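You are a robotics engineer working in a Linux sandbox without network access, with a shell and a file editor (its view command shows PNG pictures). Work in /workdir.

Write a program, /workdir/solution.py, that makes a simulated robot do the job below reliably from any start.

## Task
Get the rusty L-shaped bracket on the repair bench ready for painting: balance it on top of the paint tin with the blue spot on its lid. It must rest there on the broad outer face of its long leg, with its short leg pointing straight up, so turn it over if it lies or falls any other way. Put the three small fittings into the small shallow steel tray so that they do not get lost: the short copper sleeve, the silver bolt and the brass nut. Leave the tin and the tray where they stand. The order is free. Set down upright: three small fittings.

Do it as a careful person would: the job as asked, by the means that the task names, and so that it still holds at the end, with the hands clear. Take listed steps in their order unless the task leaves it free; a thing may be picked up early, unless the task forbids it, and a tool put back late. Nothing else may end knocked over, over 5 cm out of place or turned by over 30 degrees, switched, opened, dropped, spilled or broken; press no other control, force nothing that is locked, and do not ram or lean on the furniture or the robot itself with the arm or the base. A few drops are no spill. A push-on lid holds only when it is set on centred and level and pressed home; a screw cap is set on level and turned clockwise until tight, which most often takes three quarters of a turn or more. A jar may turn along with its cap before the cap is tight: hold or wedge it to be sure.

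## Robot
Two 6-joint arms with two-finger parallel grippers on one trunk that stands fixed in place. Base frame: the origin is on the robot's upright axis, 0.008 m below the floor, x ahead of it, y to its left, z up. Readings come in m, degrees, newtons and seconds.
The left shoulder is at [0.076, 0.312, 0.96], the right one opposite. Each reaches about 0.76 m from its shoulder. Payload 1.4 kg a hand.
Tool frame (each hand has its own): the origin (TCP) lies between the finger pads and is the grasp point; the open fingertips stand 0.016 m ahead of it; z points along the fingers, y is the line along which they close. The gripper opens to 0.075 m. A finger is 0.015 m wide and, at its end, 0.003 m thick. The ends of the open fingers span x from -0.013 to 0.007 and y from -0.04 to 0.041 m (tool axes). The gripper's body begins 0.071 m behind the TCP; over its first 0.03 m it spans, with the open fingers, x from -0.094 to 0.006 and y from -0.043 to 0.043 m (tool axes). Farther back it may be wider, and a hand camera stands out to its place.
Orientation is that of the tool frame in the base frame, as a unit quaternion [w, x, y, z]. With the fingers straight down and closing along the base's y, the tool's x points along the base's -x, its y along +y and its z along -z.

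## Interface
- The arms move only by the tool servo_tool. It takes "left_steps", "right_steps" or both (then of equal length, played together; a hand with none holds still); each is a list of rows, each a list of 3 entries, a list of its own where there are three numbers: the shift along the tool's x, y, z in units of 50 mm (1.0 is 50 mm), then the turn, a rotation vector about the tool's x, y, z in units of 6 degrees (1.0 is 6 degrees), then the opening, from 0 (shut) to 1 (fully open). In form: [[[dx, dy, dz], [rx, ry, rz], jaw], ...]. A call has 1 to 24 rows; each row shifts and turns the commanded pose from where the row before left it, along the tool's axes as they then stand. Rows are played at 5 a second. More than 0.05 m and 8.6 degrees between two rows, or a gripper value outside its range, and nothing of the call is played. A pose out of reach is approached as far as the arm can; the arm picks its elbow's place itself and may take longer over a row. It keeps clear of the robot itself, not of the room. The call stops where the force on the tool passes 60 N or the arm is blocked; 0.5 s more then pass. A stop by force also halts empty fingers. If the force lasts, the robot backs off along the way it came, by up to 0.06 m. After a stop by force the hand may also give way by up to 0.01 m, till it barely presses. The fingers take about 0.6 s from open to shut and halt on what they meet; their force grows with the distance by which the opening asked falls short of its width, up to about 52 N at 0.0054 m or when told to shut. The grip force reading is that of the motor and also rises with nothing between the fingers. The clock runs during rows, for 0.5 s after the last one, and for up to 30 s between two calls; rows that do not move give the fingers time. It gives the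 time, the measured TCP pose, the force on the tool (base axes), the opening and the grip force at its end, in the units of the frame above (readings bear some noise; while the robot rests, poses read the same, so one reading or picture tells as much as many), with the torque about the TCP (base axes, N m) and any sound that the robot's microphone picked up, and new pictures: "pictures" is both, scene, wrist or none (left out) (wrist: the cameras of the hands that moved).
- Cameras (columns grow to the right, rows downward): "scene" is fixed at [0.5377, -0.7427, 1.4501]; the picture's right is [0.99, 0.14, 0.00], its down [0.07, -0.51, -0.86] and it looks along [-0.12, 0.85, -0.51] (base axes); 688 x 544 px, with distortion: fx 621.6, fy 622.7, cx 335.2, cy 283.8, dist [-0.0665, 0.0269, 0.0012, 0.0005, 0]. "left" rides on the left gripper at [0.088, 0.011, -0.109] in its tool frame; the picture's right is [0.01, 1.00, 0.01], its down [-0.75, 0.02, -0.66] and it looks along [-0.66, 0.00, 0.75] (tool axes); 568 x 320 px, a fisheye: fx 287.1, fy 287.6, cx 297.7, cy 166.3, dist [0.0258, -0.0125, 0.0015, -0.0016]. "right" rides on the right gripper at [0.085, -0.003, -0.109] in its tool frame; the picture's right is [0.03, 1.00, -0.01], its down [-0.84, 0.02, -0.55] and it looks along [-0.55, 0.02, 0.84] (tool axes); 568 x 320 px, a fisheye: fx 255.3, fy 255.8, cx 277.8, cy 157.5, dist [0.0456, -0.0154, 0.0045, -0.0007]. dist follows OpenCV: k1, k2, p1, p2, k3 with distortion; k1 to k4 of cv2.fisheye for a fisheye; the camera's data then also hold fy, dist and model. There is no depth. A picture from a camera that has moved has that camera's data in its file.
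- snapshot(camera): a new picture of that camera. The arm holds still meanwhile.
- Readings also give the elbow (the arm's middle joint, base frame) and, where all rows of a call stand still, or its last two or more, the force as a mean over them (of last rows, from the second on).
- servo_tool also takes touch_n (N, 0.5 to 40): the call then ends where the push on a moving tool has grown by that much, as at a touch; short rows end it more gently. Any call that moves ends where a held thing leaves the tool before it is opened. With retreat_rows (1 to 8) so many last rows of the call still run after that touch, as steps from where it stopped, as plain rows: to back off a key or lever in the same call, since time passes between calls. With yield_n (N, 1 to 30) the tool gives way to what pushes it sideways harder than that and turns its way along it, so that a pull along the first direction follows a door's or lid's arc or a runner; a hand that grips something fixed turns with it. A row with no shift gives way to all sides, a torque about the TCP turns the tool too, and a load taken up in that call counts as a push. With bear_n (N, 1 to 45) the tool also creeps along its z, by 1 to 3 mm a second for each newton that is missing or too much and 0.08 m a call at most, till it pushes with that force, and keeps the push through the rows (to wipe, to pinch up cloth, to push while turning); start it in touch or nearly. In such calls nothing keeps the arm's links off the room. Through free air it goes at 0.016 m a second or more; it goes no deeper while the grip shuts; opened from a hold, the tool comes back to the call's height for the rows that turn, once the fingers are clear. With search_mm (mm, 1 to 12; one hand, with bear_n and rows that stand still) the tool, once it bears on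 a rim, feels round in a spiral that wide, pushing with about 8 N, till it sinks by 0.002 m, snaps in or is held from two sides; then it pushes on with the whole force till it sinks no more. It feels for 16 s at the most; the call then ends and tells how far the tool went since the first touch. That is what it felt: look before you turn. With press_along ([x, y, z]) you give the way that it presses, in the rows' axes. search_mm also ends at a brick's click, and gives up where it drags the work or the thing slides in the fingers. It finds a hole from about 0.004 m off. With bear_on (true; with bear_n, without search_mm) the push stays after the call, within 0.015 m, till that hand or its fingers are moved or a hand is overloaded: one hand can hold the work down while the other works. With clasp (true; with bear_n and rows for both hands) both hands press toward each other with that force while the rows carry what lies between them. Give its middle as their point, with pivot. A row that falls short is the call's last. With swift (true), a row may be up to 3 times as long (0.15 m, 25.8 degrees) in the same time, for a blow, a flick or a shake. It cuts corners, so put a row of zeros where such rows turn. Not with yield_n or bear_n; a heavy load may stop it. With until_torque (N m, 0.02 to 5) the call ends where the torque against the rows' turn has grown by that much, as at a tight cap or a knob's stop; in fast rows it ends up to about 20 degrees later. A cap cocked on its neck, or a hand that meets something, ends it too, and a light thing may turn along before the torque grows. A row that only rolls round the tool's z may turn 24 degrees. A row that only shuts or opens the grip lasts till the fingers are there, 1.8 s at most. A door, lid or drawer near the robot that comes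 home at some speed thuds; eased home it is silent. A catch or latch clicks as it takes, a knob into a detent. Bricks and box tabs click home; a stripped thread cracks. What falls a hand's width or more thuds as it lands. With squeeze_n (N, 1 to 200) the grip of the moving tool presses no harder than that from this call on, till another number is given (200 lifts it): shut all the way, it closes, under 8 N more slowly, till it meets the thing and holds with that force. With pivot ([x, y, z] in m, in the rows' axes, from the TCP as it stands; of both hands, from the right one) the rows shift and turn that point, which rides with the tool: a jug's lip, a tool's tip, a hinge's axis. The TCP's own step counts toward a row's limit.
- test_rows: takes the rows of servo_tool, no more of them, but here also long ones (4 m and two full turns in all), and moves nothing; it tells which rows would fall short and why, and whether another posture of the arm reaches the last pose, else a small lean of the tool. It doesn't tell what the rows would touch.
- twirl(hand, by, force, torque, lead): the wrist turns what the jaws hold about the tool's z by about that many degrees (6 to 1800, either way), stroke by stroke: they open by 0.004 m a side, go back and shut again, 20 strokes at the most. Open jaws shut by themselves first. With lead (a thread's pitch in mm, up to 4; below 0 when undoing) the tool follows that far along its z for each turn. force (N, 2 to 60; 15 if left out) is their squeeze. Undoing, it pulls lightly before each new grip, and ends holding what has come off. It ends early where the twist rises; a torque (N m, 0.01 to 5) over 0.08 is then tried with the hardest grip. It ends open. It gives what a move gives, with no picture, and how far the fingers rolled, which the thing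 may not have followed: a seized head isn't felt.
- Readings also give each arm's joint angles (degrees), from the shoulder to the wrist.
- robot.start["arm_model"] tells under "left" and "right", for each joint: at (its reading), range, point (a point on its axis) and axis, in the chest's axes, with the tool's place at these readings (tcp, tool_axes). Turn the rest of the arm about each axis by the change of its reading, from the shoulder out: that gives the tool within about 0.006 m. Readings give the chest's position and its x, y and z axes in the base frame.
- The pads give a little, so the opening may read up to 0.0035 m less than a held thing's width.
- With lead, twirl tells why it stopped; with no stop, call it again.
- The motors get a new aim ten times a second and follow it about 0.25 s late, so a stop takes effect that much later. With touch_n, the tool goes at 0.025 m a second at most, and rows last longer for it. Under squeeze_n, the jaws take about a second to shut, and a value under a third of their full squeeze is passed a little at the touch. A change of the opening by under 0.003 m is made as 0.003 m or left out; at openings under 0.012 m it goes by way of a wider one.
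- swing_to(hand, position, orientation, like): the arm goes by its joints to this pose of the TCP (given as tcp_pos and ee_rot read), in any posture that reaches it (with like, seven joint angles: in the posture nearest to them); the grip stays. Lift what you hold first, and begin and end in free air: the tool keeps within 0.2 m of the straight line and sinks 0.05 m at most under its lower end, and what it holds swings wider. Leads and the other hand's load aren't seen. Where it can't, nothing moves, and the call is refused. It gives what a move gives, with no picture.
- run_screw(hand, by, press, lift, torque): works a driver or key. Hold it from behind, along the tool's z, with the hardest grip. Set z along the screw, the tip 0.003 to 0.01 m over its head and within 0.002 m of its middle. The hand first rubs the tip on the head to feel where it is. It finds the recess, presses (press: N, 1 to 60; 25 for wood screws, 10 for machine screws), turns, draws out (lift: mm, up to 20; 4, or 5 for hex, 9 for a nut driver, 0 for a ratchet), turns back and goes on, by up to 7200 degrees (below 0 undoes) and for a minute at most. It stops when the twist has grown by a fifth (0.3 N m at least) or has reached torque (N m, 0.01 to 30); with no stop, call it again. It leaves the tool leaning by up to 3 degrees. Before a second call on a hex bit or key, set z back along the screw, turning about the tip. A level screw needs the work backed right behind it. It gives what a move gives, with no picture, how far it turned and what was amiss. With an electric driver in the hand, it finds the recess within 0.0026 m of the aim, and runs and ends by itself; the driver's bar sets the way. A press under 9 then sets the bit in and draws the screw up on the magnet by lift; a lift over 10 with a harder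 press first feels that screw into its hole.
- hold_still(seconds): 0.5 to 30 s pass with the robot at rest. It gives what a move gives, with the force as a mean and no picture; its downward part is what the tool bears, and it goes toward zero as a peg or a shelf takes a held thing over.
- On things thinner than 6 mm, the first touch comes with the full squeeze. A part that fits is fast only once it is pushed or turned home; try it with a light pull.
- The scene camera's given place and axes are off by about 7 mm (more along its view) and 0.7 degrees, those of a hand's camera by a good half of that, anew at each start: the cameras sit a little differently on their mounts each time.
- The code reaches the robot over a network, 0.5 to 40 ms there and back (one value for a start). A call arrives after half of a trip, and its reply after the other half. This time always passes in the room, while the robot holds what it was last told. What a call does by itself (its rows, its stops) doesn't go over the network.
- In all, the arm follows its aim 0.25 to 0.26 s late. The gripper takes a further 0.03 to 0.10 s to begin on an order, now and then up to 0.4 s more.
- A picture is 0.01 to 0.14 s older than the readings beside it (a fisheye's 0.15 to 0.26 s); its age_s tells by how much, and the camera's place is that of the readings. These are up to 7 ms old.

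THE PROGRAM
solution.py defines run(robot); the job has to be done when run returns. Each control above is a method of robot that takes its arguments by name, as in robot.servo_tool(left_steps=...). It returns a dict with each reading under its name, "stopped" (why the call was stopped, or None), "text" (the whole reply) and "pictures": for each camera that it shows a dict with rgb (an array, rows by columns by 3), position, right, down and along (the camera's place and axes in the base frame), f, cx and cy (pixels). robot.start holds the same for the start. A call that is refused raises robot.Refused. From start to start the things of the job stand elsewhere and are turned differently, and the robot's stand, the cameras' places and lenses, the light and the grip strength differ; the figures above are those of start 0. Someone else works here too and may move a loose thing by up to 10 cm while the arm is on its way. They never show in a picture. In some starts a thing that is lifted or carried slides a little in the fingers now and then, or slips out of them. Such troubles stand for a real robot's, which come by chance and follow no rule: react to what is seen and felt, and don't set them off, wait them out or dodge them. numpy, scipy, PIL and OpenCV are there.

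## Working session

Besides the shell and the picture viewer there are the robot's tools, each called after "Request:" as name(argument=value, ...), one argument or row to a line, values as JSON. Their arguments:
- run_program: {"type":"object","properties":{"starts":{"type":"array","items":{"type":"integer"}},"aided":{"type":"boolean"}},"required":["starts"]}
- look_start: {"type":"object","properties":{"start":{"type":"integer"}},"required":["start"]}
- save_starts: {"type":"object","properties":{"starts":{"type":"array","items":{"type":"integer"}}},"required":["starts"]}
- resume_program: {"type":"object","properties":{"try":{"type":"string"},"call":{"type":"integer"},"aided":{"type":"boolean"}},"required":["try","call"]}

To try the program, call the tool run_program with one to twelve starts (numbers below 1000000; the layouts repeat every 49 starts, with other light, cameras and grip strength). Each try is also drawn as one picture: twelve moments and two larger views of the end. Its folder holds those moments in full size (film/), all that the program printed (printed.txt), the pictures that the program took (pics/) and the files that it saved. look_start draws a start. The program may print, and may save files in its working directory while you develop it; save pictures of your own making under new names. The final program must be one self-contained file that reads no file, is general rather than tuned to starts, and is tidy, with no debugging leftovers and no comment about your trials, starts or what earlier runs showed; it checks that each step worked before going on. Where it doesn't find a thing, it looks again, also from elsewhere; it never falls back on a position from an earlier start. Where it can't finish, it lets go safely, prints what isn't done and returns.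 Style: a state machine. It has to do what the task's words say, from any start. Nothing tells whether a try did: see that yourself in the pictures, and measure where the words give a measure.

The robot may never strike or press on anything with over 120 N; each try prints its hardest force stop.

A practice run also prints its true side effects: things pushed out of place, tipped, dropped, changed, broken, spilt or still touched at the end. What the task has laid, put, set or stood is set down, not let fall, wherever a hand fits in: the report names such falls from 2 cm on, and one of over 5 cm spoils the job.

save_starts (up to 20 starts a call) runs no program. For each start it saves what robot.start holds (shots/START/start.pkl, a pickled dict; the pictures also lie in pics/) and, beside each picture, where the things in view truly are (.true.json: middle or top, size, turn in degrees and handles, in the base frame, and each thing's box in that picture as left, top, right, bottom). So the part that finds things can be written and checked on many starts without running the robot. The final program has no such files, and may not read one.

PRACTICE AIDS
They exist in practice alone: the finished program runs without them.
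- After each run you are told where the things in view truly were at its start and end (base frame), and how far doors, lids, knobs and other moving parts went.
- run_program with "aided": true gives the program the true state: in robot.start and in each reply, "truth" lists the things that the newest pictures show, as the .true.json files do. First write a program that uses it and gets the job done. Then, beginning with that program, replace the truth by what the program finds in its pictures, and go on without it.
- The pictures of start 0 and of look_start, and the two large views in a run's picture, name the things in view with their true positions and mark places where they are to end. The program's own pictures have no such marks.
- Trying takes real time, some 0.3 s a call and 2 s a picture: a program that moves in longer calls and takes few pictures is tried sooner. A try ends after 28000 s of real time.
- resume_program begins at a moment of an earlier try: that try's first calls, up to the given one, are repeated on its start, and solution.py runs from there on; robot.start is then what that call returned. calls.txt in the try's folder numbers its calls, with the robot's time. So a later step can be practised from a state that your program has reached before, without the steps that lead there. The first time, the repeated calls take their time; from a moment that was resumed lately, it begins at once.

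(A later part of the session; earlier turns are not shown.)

```bash
cd /workdir && ls && wc -l src/* && cat src/a_head.py src/b_geometry.py src/c_linkage.py
```

```text
bak
build.py
dev.py
devtail.py
ed.py
handpics.pkl
mont.py
pics
runs
shots
show.py
snap.py
solution.py
src
start0
summ.py
t0.py
t1.py
t10.py
t11.py
t12.py
t13.py
t14.py
t15.py
t2.py
t3.py
t4.py
t5.py
t6.py
t7.py
t8.py
t9.py
ta.py
te.py
v
x1.py
x2.py
xba.py
xfit.py
xlib.py
xshow.py
xtruth.py
    28 src/a_head.py
    96 src/b_geometry.py
    71 src/c_linkage.py
   148 src/d_camera.py
   156 src/e_calib.py
   148 src/f_shapes.py
   248 src/g_vision.py
   187 src/h_motion.py
   159 src/i_world.py
   174 src/j_finder.py
   316 src/k_plan.py
   287 src/l_job.py
  2018 total
"""Puts three small fittings into a steel tray and balances an L-shaped bracket on a paint tin.

The hand cameras survey the bench. Their pictures also correct the arms' pose readings. Each thing is
found by fitting its shape to the pictures, and is measured again from close by before it is taken.
A state machine (class Job) moves the things one by one and checks every step.

Lengths are in metres and angles in radians. Poses are 4 x 4 matrices in the robot's base frame.
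"""
import copy
import enum
import itertools
from collections import Counter
from contextlib import suppress
from dataclasses import dataclass, replace
from functools import cached_property, partial

import cv2
import numpy as np
from scipy import ndimage, sparse
from scipy.sparse.csgraph import connected_components
from scipy.spatial import ConvexHull
from scipy.spatial.transform import Rotation

MM = 1e-3
DEG = np.pi / 180
X, Y, Z = range(3)
UP = np.array([0, 0, 1.0])
FULL_OPENING = 75 * MM
# ---------------------------------------------------------------------------------------- geometry

def turn(axis, angle):
    """Rotation about a coordinate axis, for one angle or an array of them."""
    i, j = (axis + 1) % 3, (axis + 2) % 3
    matrix = np.zeros(np.shape(angle) + (3, 3))
    matrix[..., axis, axis] = 1
    matrix[..., i, i] = matrix[..., j, j] = np.cos(angle)
    matrix[..., j, i] = np.sin(angle)
    matrix[..., i, j] = -np.sin(angle)
    return matrix


def make_pose(rotation=np.eye(3), position=(0, 0, 0)):
    shape = np.broadcast_shapes(np.shape(rotation)[:-2], np.shape(position)[:-1])
    pose = np.zeros(shape + (4, 4))
    pose[..., :3, :3], pose[..., :3, 3], pose[..., 3, 3] = rotation, position, 1
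    return pose


def invert(pose):
    back = np.swapaxes(pose[..., :3, :3], -1, -2)
    return make_pose(back, -(back @ pose[..., :3, 3:])[..., 0])


def shifted(pose, shift):
    return make_pose(pose[..., :3, :3], pose[..., :3, 3] + shift)


def carry(pose, points):
    """Points (n x 3) given in a pose's frame, in the frame that the pose itself is given in."""
    return np.asarray(points) @ np.swapaxes(pose[..., :3, :3], -1, -2) + pose[..., None, :3, 3]


def length(vectors):
    return np.linalg.norm(vectors, axis=-1)


def unit(vectors):
    return vectors / np.maximum(length(vectors), 1e-12)[..., None]


def at_most(vector, limit):
    return unit(vector) * min(length(vector), limit)


def cross_matrix(vectors):
    return np.cross(np.eye(3), vectors[..., None, :])


def rotation_vector(matrix):
    return Rotation.from_matrix(matrix).as_rotvec()


def rotation_matrix(vector):
    return Rotation.from_rotvec(vector).as_matrix()


def difference(goal, pose):
    """The shift and the rotation vector that lead from a pose to the goal."""
    return (goal - pose)[:3, 3], rotation_vector(goal[:3, :3] @ pose[:3, :3].T)


def grid(*axes):
    """All combinations of the given values, one to a row."""
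    return np.stack(np.meshgrid(*axes, indexing="ij"), -1).reshape(-1, len(axes)).astype(float)


def ring(radius, count, height=0.0):
    angles = np.arange(count) * 2 * np.pi / count
    return np.c_[radius * np.cos(angles), radius * np.sin(angles), np.full(count, height)]


def prism(radius, count, bottom, top):
    return np.r_[ring(radius, count, bottom), ring(radius, count, top)]


class Solid:
    """A convex body, given by its corners."""

    def __init__(self, corners):
        self.corners = np.asarray(corners, float)
        self.planes = np.unique(ConvexHull(self.corners).equations.round(7), axis=0)
        self.low, self.high = self.corners.min(0), self.corners.max(0)

    def distance(self, points):
        """A lower bound of each point's distance from the body; negative inside."""
        return (points @ self.planes[:, :3].T + self.planes[:, 3]).max(-1)

    def hides(self, eye, points):
        """Whether the body cuts the line of sight from the eye to each point."""
        gap = eye @ self.planes[:, :3].T + self.planes[:, 3]
        rate = (points - eye) @ self.planes[:, :3].T + 1e-12
        enters = np.where(rate < 0, -gap / rate, 0).max(-1)
        leaves = np.where(rate > 0, -gap / rate, 1).min(-1)
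        return np.maximum(enters, 0) < np.minimum(leaves, 0.995)
# -------------------------------------------------------------------------------------- kinematics

class Linkage:
    """One arm's joints: azimuth, shoulder, elbow, wrist pitch, wrist yaw and roll."""

    SHOULDER_OUT, UPPER_ARM, WRIST = 0.02, 0.264, 0.0738
    FOREARM = np.array([-0.06, 0, 0.245])
    TOOL = np.array([0.044, 0, 0.1665])
    LOWEST = np.array([-140, -85, 19, -86, -85, -115]) * DEG
    HIGHEST = np.array([140, 115, 165, 86, 85, 115]) * DEG
    # Prior spread of the reading errors: six offsets, the sag of four joints, and the play of the roll.
    ERROR_SPREAD = np.array([1.2, 1.2, 1.2, 2.2, 2.2, 2.2, 0.12, 0.2, 0.7, 0.7, 1.5, 1.5]) * DEG

    def __init__(self, base):
        self.base = np.array(base)

    def chain(self, q):
        """A point on each joint's axis, the axes, and the tool's pose."""
        heading = turn(Z, q[..., 0])
        upper, fore, wrist = (heading @ turn(Y, q[..., 1:end].sum(-1)) for end in (2, 3, 4))
        hand = wrist @ turn(X, q[..., 4]) @ turn(Z, q[..., 5])
        shoulder = self.base + heading[..., X] * self.SHOULDER_OUT
        elbow = shoulder + upper[..., Z] * self.UPPER_ARM
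        pitch = elbow + fore @ self.FOREARM
        yaw = pitch + wrist[..., Z] * self.WRIST
        points = np.stack([self.base + 0 * yaw, shoulder, elbow, pitch, yaw, yaw], -2)
        axes = np.stack([heading[..., Z], *[heading[..., Y]] * 3, wrist[..., X], hand[..., Z]], -2)
        return points, axes, make_pose(hand, yaw + hand @ self.TOOL)

    def forward(self, q):
        return self.chain(np.asarray(q))[2]

    def inverse(self, tool):
        """Joint angles for tool poses. Beyond reach, the arm comes out straight, which is not allowed."""
        wrist = tool[..., :3, 3] - tool[..., :3, :3] @ self.TOOL - self.base
        azimuth = np.arctan2(wrist[..., Y], wrist[..., X])
        local = turn(Z, -azimuth) @ tool[..., :3, :3]
        pitch = np.arctan2(local[..., X, Z], local[..., Z, Z]) % (2 * np.pi)
        yaw = -np.arcsin(np.clip(local[..., Y, Z], -1, 1))
        roll = np.arctan2(local[..., Y, X], local[..., Y, Y])
        out = length(wrist[..., :2]) - self.SHOULDER_OUT - self.WRIST * np.sin(pitch)
        up = wrist[..., Z] - self.WRIST * np.cos(pitch)
        a, b = self.UPPER_ARM, length(self.FOREARM)
        bend = np.arccos(np.clip((out ** 2 + up ** 2 - a * a - b * b) / (2 * a * b), -1, 1))
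        shoulder = np.arctan2(out, up) - np.arctan2(b * np.sin(bend), a + b * np.cos(bend))
        elbow = bend - np.arctan2(self.FOREARM[X], self.FOREARM[Z])
        return np.stack([azimuth, shoulder, elbow, pitch - shoulder - elbow, yaw, roll], -1)

    def margin(self, q):
        """How far the joints are from their nearest limit; negative beyond it."""
        return np.minimum(q - self.LOWEST, self.HIGHEST - q).min(-1)

    def limited(self, q):
        """The nearest joint angles that may be commanded. Bending the elbow leaves the tool's pitch as it is."""
        bent = q + np.maximum(self.LOWEST[2] - DEG - q[..., 2:3], 0) * [0, -0.5, 1, -0.5, 0, 0]
        return np.clip(bent, self.LOWEST - DEG, self.HIGHEST + DEG)

    def error_terms(self, q):
        """The matrix that turns the error coefficients into the joints' reading errors."""
        points, axes, tool = self.chain(q)
        shoulder, elbow, pitch, yaw = (points[..., j, :] for j in (1, 2, 3, 4))
        masses = [(1.2, (shoulder + elbow) / 2), (0.85, (elbow + pitch) / 2),
                  (0.46, yaw - 0.05 * axes[..., 4, :]), (0.95, yaw + 0.044 * axes[..., 5, :])]
        terms = np.zeros(np.shape(q) + (len(self.ERROR_SPREAD),))
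        terms[..., :6] = np.eye(6)
        for j in range(1, 5):
            for mass, centre in masses[j - 1:]:
                torque = np.cross(centre - points[..., j, :], [0, 0, -9.81 * mass])
                terms[..., j, 5 + j] += (torque * axes[..., j, :]).sum(-1)
        terms[..., 5, 10:] = tool[..., Z, :2]
        return terms
```

```bash
cd /workdir && cat src/d_camera.py src/e_calib.py src/f_shapes.py
```

```text
# ----------------------------------------------------------------------------------------- cameras

class Lens:
    """A hand camera's fisheye."""

    def __init__(self, picture):
        self.focal = np.array([picture["f"], picture["fy"]])
        self.centre = np.array([picture["cx"], picture["cy"]])
        self.bend = np.r_[np.asarray(picture["dist"])[3::-1], 1]
        self.size = np.array(picture["rgb"].shape[1::-1])

    def project(self, points):
        angle = np.minimum(np.arctan2(length(points[..., :2]), points[..., 2]), 1.6)
        radius = angle * np.polyval(self.bend, np.minimum(angle, 1.3) ** 2)
        return unit(points[..., :2]) * radius[..., None] * self.focal + self.centre

    def rays(self, pixels):
        flat = (pixels - self.centre) / self.focal
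        angle = radius = length(flat)
        for _ in range(8):
            angle = radius / np.polyval(self.bend, np.minimum(angle, 1.3) ** 2)
        return np.concatenate([unit(flat) * np.sin(angle)[..., None], np.cos(angle)[..., None]], -1)


def sample(image, pixels, outside=0):
    """The image's values at sub-pixel places."""
    flat = pixels.reshape(-1, 2).astype(np.float32)
    padded = np.pad(flat, ((0, 512 - len(flat) % 512), (0, 0))).reshape(-1, 512, 2)
    values = cv2.remap(image, padded, None, cv2.INTER_LINEAR, borderValue=(outside,) * 4)
    return values.reshape(-1, *image.shape[2:])[:len(flat)].reshape(pixels.shape[:-1] + image.shape[2:])


class HandModel:
    """What is known of one arm and its camera, with the errors of their readings."""

    BASE_SPREAD = np.array([10, 10, 6]) * MM
    MOUNT_SPREAD = np.r_[[0.45 * DEG] * 3, [4.5 * MM] * 3]
    TIP_CORNERS = np.array([[6.3, 39.6, 16], [6.3, -39.6, 16]]) * MM

    def __init__(self, side, start):
        picture = start["pictures"][side]
        self.side = side
        self.nominal = Linkage([0.06, 0.3 if side == "left" else -0.3, start["chest position"][Z]])
        self.lens = Lens(picture)
        axes = Rotation.from_matrix(np.c_[picture["right"], picture["down"], picture["along"]])
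        self.given_mount = invert(self.read_pose(start)) @ make_pose(axes.as_matrix(), picture["position"])
        self.spread = np.r_[Linkage.ERROR_SPREAD, self.BASE_SPREAD, self.MOUNT_SPREAD]
        self.errors = np.zeros(len(self.spread))
        self.tip_rays = None
        self.lit = np.ones(picture["rgb"].shape[:2], bool)

    def read_pose(self, reply):
        w, x, y, z = reply[self.side + "_ee_rot"]
        return make_pose(Rotation.from_quat([x, y, z, w]).as_matrix(), reply[self.side + "_tcp_pos"])

    def read_joints(self, reply):
        return self.nominal.inverse(self.read_pose(reply))

    def joint_error(self, q):
        return self.nominal.error_terms(q) @ self.errors[:-9]

    @property
    def linkage(self):
        return Linkage(self.nominal.base + self.errors[-9:-6])

    @property
    def mount(self):
        rotation = rotation_matrix(self.errors[-6:-3]) @ self.given_mount[:3, :3]
        return make_pose(rotation, self.given_mount[:3, 3] + self.errors[-3:])

    def open_view(self, opening):
        """The part of the picture that is lit and not covered by the hand itself."""
        covered = (~self.lit).astype(np.uint8)
        for corners in gripper_parts(opening):
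            edges = np.linspace(corners[:, None], corners[None], 5).reshape(-1, 3)
            outline = cv2.convexHull(self.lens.project(carry(invert(self.mount), edges)).astype(np.int32))
            cv2.fillConvexPoly(covered, outline, 1)
        margin = 31 if self.tip_rays is None else 9
        return 1 - cv2.dilate(covered, cv2.getStructuringElement(cv2.MORPH_ELLIPSE, (margin, margin)))

    def find_fingertips(self, pictures):
        """Finds what stays put in all pictures: the open fingers' tips and the lens's dark corners."""
        reds = np.array([picture[..., 0] for picture in pictures])
        corners = length(self.lens.rays(np.moveaxis(np.indices(self.lit.shape)[::-1], 0, -1))[..., :2]) > 0.8
        self.lit = ~(corners & (cv2.blur(reds.max(0), (5, 5)) < 30))
        still = cv2.GaussianBlur(np.percentile(reds, 70, axis=0).astype(np.float32), (0, 0), 0.7)
        offsets = grid(np.arange(-30, 45, 0.25), np.arange(-35, 35, 0.25))[:, ::-1].reshape(300, 280, 2)
        tips = []
        for expected in self.lens.project(carry(invert(self.given_mount), self.TIP_CORNERS)):
            patch = sample(still, expected + offsets)
            labels, _ = ndimage.label(patch < np.percentile(patch, [3, 70]).mean())
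            finger = offsets[labels == np.bincount(labels[labels > 0]).argmax()]
            end = finger[:, 1].min()
            tips.append(expected + [finger[finger[:, 1] < end + 2, 0].mean(), end])
        self.tip_rays = self.lens.rays(np.array(tips))


def gripper_parts(opening):
    """Corners of the two fingers and of the gripper's body, in the tool frame."""
    # Each station of a finger: z, its two edges in x, and its thickness.
    stations = [(16, 7, -6, 3), (0, 8, -19, 7), (-20, 8, -36, 12), (-50, 8, -70, 20), (-71, 8, -95, 28)]
    finger = np.array([(x, y, z) for z, *edges, thick in stations for x in edges for y in (0, thick)]) * MM
    finger[:, Y] += opening / 2
    return [finger, finger * [1, -1, 1], grid([-97, 7], [-47, 47], [-95, -71]) * MM]


class View:
    """One picture of a hand camera."""

    def __init__(self, hand, reply):
        self.hand = hand
        self.rgb = np.ascontiguousarray(reply["pictures"][hand.side]["rgb"], np.uint8)
        self.read = hand.read_joints(reply)
        self.opening = reply[hand.side + "_grip_width"]
        self.terms = hand.nominal.error_terms(self.read)
        self.slack = np.zeros(6)
        self.clear = self.tints = None
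        self.locate()

    def compare_with_wood(self, bench_points):
        """Gives each pixel's redness, yellowness and lightness, each reckoned from those of the bench."""
        self.clear = self.hand.open_view(self.opening)
        pixels = self.project(bench_points)
        colours = sample(self.rgb, pixels[sample(self.clear, pixels) > 0]) + 1.0
        warmth = colours[:, :2] / colours[:, 1:]
        colours = colours[((warmth > 1.08) & (warmth < 2.2)).all(1)]
        wood = np.median(colours, axis=0) if len(colours) > 50 else np.array([150, 115, 80])
        ratio = (self.rgb / wood).astype(np.float32)
        light = ratio.mean(2, keepdims=True) + 0.1
        self.tints = np.concatenate([-np.diff(ratio, axis=2) / light, 0.4 * np.log(light)], 2)

    def locate(self):
        """Works out where the camera truly was, by what is known of the reading errors."""
        joints = self.read + self.terms @ self.hand.errors[:-9] + self.slack
        self.joint_points, self.joint_axes, self.tool = self.hand.linkage.chain(joints)
        self.pose = self.tool @ self.hand.mount
        self.eye = self.pose[:3, 3]

    def project(self, points):
        return self.hand.lens.project((points - self.eye) @ self.pose[:3, :3])

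    def rays(self, pixels):
        return self.hand.lens.rays(pixels) @ self.pose[:3, :3].T

    def on_level(self, pixels, height):
        """Where the pixels' rays meet a level plane."""
        rays = self.rays(pixels)
        return self.eye + rays * (height - self.eye[Z]) / np.minimum(rays[..., Z:], -1e-3)
# ------------------------------------------------------------------------------------- calibration

def block_rows(blocks, columns, count):
    """A sparse matrix with one dense block in each row of blocks."""
    n, height, width = blocks.shape
    return sparse.bsr_matrix((blocks, columns, np.arange(n + 1)), (n * height, count * width)).tocsr()


class Calibration:
    """Bundle adjustment over all pictures: the arms' reading errors and the height of the bench."""

    SLACK_SPREAD = np.array([0.15, 0.15, 0.15, 0.25, 0.25, 0.35]) * DEG
    PIXEL = 1 / 270
    PARTNERS = 20

    def __init__(self, hands):
        self.hands = hands
        self.views = []
        self.descriptors = []
        self.rays = np.zeros((0, 3))
        self.owner = np.zeros(0, int)
        self.pairs = np.zeros((0, 2), int)
        self.points = np.zeros((0, 3))
        self.height = None
        self.sift = cv2.SIFT_create(1200, contrastThreshold=0.012, enable_precise_upscale=True)

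    def add(self, view):
        """Finds the picture's features and matches them with those of the most similar views."""
        grey = cv2.cvtColor(view.rgb, cv2.COLOR_RGB2GRAY)
        keys, raw = self.sift.detectAndCompute(grey, view.hand.open_view(view.opening))
        raw = np.zeros((0, 128), np.float32) if raw is None else raw
        new = len(self.views)
        self.views.append(view)
        self.descriptors.append(np.sqrt(raw / np.maximum(raw.sum(1, keepdims=True), 1)))
        self.rays = np.r_[self.rays, view.hand.lens.rays(np.reshape([key.pt for key in keys], (-1, 2)))]
        self.owner = np.r_[self.owner, np.full(len(keys), new)]
        sight = np.array([carry(other.pose, [[0, 0, 0], [0, 0, 0.3]]) for other in self.views])
        for old in np.argsort(length(sight[:new] - sight[new]).sum(1))[:self.PARTNERS]:
            self.pairs = np.r_[self.pairs, self.match(new, old)]

    def match(self, a, b):
        likeness = self.descriptors[a] @ self.descriptors[b].T
        if min(likeness.shape) < 2:
            return np.zeros((0, 2), int)
        mine, theirs = np.arange(len(likeness)), likeness.argmax(1)
        best = likeness[mine, theirs]
        mutual = likeness.max(0)[theirs] <= best
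        likeness[mine, theirs] = 0
        distinct = 1 - best < 0.64 * (1 - likeness.max(1))
        return np.c_[mine, theirs][mutual & distinct] + np.searchsorted(self.owner, [a, b])

    def sights(self, features):
        """From where and in which direction each feature was seen."""
        poses = np.array([view.pose for view in self.views])[self.owner[features]]
        return poses[..., :3, 3], np.einsum("...ij,...j->...i", poses[..., :3, :3], self.rays[features])

    def tracks(self, tolerance):
        """The features that show one point in several pictures, and that point's number for each."""
        eyes, seen = self.sights(self.pairs)
        between = unit(eyes[:, 1] - eyes[:, 0])
        across = unit(np.cross(between, seen.sum(1)))
        parallax = (seen[:, 0] - seen[:, 1]) / self.PIXEL
        pairs = self.pairs[(np.abs((parallax * across).sum(1)) < tolerance) & ((parallax * between).sum(1) > -tolerance)]
        links = sparse.coo_matrix((np.ones(len(pairs)), tuple(pairs.T)), (len(self.rays),) * 2)
        label = connected_components(links, directed=False)[1]
        features = np.flatnonzero(np.bincount(label)[label] > 1)
        return features, np.unique(label[features], return_inverse=True)[1]

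    def adjust(self, tolerance=4.0):
        """Refines all unknowns. The tolerance tells by how many pixels they may now be off."""
        features, point = self.tracks(tolerance)
        if len(features) < 60:
            return
        owner = self.owner[features]
        gather = sparse.csr_matrix((np.ones(len(point)), (point, np.arange(len(point)))))
        points = None
        for scale in np.maximum(tolerance * 0.65 ** np.arange(2 + np.log(tolerance / 0.6) / 0.43), 0.6):
            eyes, seen = self.sights(features)
            if points is None:
                across = 1.0001 * np.eye(3) - seen[:, :, None] * seen[:, None]
                pull = gather @ np.einsum("nij,nj->ni", across, eyes + 0.6 * seen)
                points = np.linalg.solve((gather @ across.reshape(-1, 9)).reshape(-1, 3, 3), pull[..., None])[..., 0]
            points, miss, vagueness = self.step(points, point, owner, eyes, seen, gather, scale)
        good = gather @ (miss < 1.0)
        self.points = points[(good >= 3) & (vagueness < 3 * MM)]
        self.miss = np.median(miss)

    def step(self, points, point, owner, eyes, seen, gather, scale):
        """One robust Gauss-Newton step, with the points eliminated."""
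        reach = points[point] - eyes
        towards = unit(reach)
        miss = length(towards - seen) / self.PIXEL
        weight = (1 + (miss / scale) ** 2) ** -0.5 / (0.6 * scale * self.PIXEL)
        residual = weight[:, None] * (towards - seen)
        by_point = (np.eye(3) - towards[:, :, None] * towards[:, None]) * (weight / length(reach))[:, None, None]
        by_camera = np.concatenate([cross_matrix(seen) * weight[:, None, None], -by_point], 2)
        stiffness = (gather @ (by_point.transpose(0, 2, 1) @ by_point).reshape(-1, 9)).reshape(-1, 3, 3) + np.eye(3)
        vagueness = np.sqrt(np.trace(np.linalg.inv(stiffness), axis1=1, axis2=2))
        force = gather @ np.einsum("nij,ni->nj", by_point, residual)

        # Points on the bench lie in one level plane, whose height is the last unknown.
        above = points[:, Z] - (self.height or 0)
        flat = ((np.abs(above) < 3 * MM * scale) & (vagueness < 8 * MM * scale)) / ((1.2 * MM * scale) ** 2 + above ** 2)
        stiffness[:, Z, Z] += flat
        force[:, Z] += flat * above

        cameras = block_rows(by_camera, owner, len(self.views))
        coupling = sparse.vstack([cameras.T @ block_rows(by_point, point, len(points)),
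                                  sparse.csr_matrix(np.outer(-flat, [0, 0, 1]).ravel())]).tocsr()
        softness = block_rows(np.linalg.inv(stiffness), np.arange(len(points)), len(points))
        normal = (sparse.block_diag([cameras.T @ cameras, [[flat.sum()]]]) - coupling @ softness @ coupling.T).toarray()
        slope = np.r_[cameras.T @ residual.ravel(), -flat @ above] - coupling @ (softness @ force.ravel())
        moves = self.update_unknowns(normal, slope)
        shift = -(softness @ (force.ravel() + coupling.T @ moves)).reshape(-1, 3)
        return points + shift / np.maximum(length(shift) / 0.2, 1)[:, None], miss, vagueness

    def update_unknowns(self, normal, slope):
        """Solves for the hands' errors, each picture's slack and the height; returns the cameras' moves."""
        size = len(self.hands[0].errors)
        first_slack = size * len(self.hands)
        values = np.concatenate([hand.errors for hand in self.hands] + [view.slack for view in self.views] + [[0]])
        spread = np.concatenate([hand.spread for hand in self.hands] + [self.SLACK_SPREAD] * len(self.views) + [[1]])
        effect = np.zeros((len(slope), len(values)))
        effect[-1, -1] = 1
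        for k, view in enumerate(self.views):
            joints = np.c_[view.joint_axes, np.cross(view.joint_axes, view.eye - view.joint_points)].T
            first = size * self.hands.index(view.hand)
            rows = effect[6 * k:6 * k + 6]
            rows[:, first:first + size] = np.c_[joints @ view.terms, np.eye(6)[:, 3:], np.kron(np.eye(2), view.tool[:3, :3])]
            rows[:, first_slack + 6 * k:first_slack + 6 * k + 6] = joints
        normal = effect.T @ normal @ effect + np.diag(spread ** -2)
        slope = effect.T @ slope + values / spread ** 2
        for k, hand in enumerate(self.hands):
            if hand.tip_rays is None:
                continue
            mount = slice(size * (k + 1) - 6, size * (k + 1))
            for reach, seen in zip(hand.TIP_CORNERS - hand.mount[:3, 3], hand.tip_rays @ hand.mount[:3, :3].T):
                towards = unit(reach)
                rows = np.c_[cross_matrix(seen), (np.outer(towards, towards) - np.eye(3)) / length(reach)]
                normal[mount, mount] += rows.T @ rows / (0.5 * self.PIXEL) ** 2
                slope[mount] += rows.T @ (towards - seen) / (0.5 * self.PIXEL) ** 2
        change = -np.linalg.solve(normal, slope)
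        for hand, part in zip(self.hands, change[:first_slack].reshape(-1, size)):
            hand.errors += part
        for view, part in zip(self.views, change[first_slack:-1].reshape(-1, 6)):
            view.slack += part
            view.locate()
        if self.height is not None:
            self.height += change[-1]
        return effect @ change

    def find_height(self):
        """Takes the level on which most of the nearby points lie as the bench."""
        near = self.points[(length(self.points[:, :2]) < 1.0) & (np.abs(self.points[:, Z] - 0.9) < 0.12), Z]
        if len(near) >= 8:
            self.height = near[np.exp(-((near[:, None] - near) / (5 * MM)) ** 2).sum(1).argmax()]
# ------------------------------------------------------------------------------------------ shapes

def box(xs, ys, zs):
    return Solid(grid(xs, ys, zs) * MM)


def rounded_rectangle(long, wide, radius, height):
    arc = ring(radius, 16, height) @ turn(Z, np.pi / 16)
    return arc + np.sign(arc) * [long / 2 - radius, wide / 2 - radius, 0]


@dataclass(frozen=True, eq=False)
class Kind:
    """The shape of a thing in its own frame, in which it stands upright."""

    name: str
    parts: tuple                    # its convex parts
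    finish: str = "any"             # its colour
    downs: tuple = ((0, 0, -1),)    # for each way of resting, upright first: the direction that points down
    repeat: float = 2 * np.pi       # the turn about its z after which it looks the same; 0 if it is round
    marks: tuple = ()               # (part, colour) of what it is known by, if not by its whole outline
    mouths: tuple = ()              # the ends of its bore
    hollow: tuple = ()              # its walls, if a hand may reach into it

    @cached_property
    def looks(self):
        return self.marks or [(part, self.finish) for part in self.parts] + [(mouth, "dark") for mouth in self.mouths]

    @cached_property
    def skin(self):
        """Points all over it, some millimetres apart."""
        points = np.concatenate([np.linspace(part.corners[:, None], part.corners[None], 25).reshape(-1, 3)
                                 for part in self.parts])
        return np.r_[self.corners, points[np.unique((points / (8 * MM)).round(), axis=0, return_index=True)[1]]]

    @cached_property
    def corners(self):
        return np.concatenate([part.corners for part in self.parts])

    @cached_property
    def radius(self):
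        return length(self.corners).max()

    @cached_property
    def rests(self):
        """Its pose on a level top, for each way of resting."""
        planes = Solid(self.corners).planes
        faces = [planes[(planes[:, :3] @ down).argmax()] for down in self.downs]
        axes = [unit(np.cross(face[:3], [0, 0, -1]) + [0, 1e-9, 0]) for face in faces]
        return [make_pose(rotation_matrix(axis * np.arccos(np.clip(-face[Z], -1, 1))), [0, 0, -face[3]])
                for face, axis in zip(faces, axes)]


ALONG_X = turn(Y, -np.pi / 2) @ turn(X, np.pi / 2)
FLAT_OR_ON_EDGE = ((0, 0, -1), (0, -1, 0))
SLEEVE = Kind("copper sleeve", (Solid(prism(11.6, 20, -12.2, 12.2) * MM),), "copper", FLAT_OR_ON_EDGE, 0,
              mouths=tuple(Solid(prism(10.3, 20, 0.99 * end, end) * MM) for end in (-12.2, 12.2)))
NUT = Kind("brass nut", (Solid(prism(11.8, 6, -4.8, 4.8) * MM),), "brass", FLAT_OR_ON_EDGE, np.pi / 3,
           mouths=tuple(Solid(prism(5.9, 6, 0.99 * end, end) * MM) for end in (-4.8, 4.8)))
BOLT = Kind("silver bolt", (Solid(prism(8.1, 6, -27, -21) @ ALONG_X * MM),
                            Solid(prism(4.1, 16, -21, 27) @ ALONG_X * MM)), "steel")
BRACKET = Kind("rusty bracket", (box([-80, 80], [-15, 15], [0, 5]), box([-80, -75], [-15, 15], [0, 60])), "rust",
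               ((0, 0, -1), (0, -1, 0), (0, 1, 0), (-1, 0, 0), (0.35, 0, 1)))
TIN_BODY = Solid(prism(52.5, 40, -62.5, 62.5) * MM)
TIN = Kind("paint tin", (TIN_BODY,), "blue", repeat=0,
           marks=((Solid(prism(26.3, 32, 62.4, 62.5) * MM), "blue"), (TIN_BODY, "any")))
TRAY = Kind("steel tray", (Solid(np.r_[rounded_rectangle(104, 70, 7, 0), rounded_rectangle(111, 77, 10, 13.5)] * MM),),
            "steel", repeat=np.pi,
            marks=((Solid(np.r_[rounded_rectangle(111, 77, 10, 12), rounded_rectangle(111, 77, 10, 13)] * MM), "steel"),),
            hollow=(box([-55, -49], [-38, 38], [0, 13.5]), box([49, 55], [-38, 38], [0, 13.5]),
                    box([-55, 55], [-38, -32], [0, 13.5]), box([-55, 55], [32, 38], [0, 13.5])))
CARDS = Kind("card stand", (Solid(prism(82, 16, 0, 32) * MM), Solid(prism(70, 16, 0, 100) * MM)))
FITTINGS = (BOLT, NUT, SLEEVE)
LOOSE = (TIN, TRAY, BRACKET, SLEEVE, NUT, BOLT)
GOAL = {BRACKET: TIN, **dict.fromkeys(FITTINGS, TRAY)}
TRAY_FLOOR = 4 * MM
TIN_LID = 62.5 * MM
BRACKET_BALANCE = -12 * MM  # along the long leg, between its middle and the centre of mass

# The machines that are fixed to the bench, in the bench's frame: its origin lies under the paint shaker's
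# green button, x points into the shaker and y along the bench.
MACHINES = Kind("machines", (
    box([5, 270], [-60, 201], [0, 322]), box([-6, 10], [-68, 201], [88, 322]),      # shaker and its door
    box([8, 50], [-87, 228], [0, 12]), box([-46, 0], [165, 191], [150, 260]),       # its feet and handle
    Solid((prism(17, 16, -5, 10)[:, ::-1] + [0, 0, 50]) * MM),  # its button
    box([25, 200], [322, 535], [0, 212]), box([3, 30], [353, 387], [143, 172]),     # shredder and switch
    box([16, 180], [-385, -165], [0, 75]), box([25, 170], [-375, -175], [70, 140]),  # cleaner and basket
    box([-2, 20], [-350, -310], [20, 60]),                                          # its button
    Solid((prism(79, 16, -25, 20) @ turn(X, -np.pi / 2) + [-104, -685, 150]) * MM),  # wire wheel
    box([-26, -16], [-714, -656], [65, 238]), box([-135, -16], [-714, -656], [228, 238]),  # its guard
    box([-180, -28], [-890, -705], [0, 8]), box([-180, -28], [-885, -722], [0, 95]),  # its foot
    box([-168, -40], [-885, -712], [88, 214]), box([-202, -178], [-845, -819], [30, 62]),  # its motor and switch
    box([130, 400], [-1500, 1500], [380, 1000]), box([270, 400], [-1500, 1500], [0, 1000]),  # drawers, wall
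    box([-360, 300], [700, 1500], [0, 300])))                                       # the next table's jars
UNSEEN = Kind("things not yet found", (box([-350, 120], [-1020, 660], [0, 125]),))
WORK_AREA = np.array([[-340, -750], [60, 570]]) * MM
BENCH_TOP = box([-345, 120], [-1020, 660], [-1000, 1000])


@dataclass(frozen=True, eq=False)
class Thing:
    kind: Kind
    pose: np.ndarray
    size: float = 1.0
    score: float = 0.0      # how well the pictures show it there
    seen: float = 0.0       # the share of its outline that was in view

    @property
    def position(self):
        return self.pose[:3, 3]

    @property
    def rest(self):
        """The number of the way of resting that its pose is nearest to."""
        return int(np.argmax([rest[Z, :3] @ self.pose[Z, :3] for rest in self.kind.rests]))

    @property
    def tilt(self):
        """How far it leans from that way of resting."""
        return np.arccos(min(self.kind.rests[self.rest][Z, :3] @ self.pose[Z, :3], 1))

    @property
    def corners(self):
        return self.outward(self.kind.corners)

    @property
    def foot(self):
        return self.corners[:, Z].min()

    def outward(self, points):
        return carry(self.pose, np.multiply(points, self.size))

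    def inward(self, points):
        return (points - self.position) @ self.pose[:3, :3] / self.size

    def hides(self, eye, points):
        return np.any([part.hides(self.inward(eye), self.inward(points)) for part in self.kind.hollow or self.kind.parts], 0)

    def gap(self, centres, radii, most=40 * MM):
        """Its least distance from each set of balls, as far as that is under the given one."""
        local = self.inward(centres).astype(np.float32)
        radii = np.broadcast_to(radii, local.shape[:-1])
        least = np.full(radii.shape, most)
        low, high = local.min(-2), local.max(-2)
        for part in self.kind.hollow or self.kind.parts:
            near = np.maximum(low - part.high, part.low - high).max(-1) < most + radii.max(-1)
            least[near] = np.minimum(least[near], part.distance(local[near]) * self.size - radii[near])
        return least.min(-1)
```

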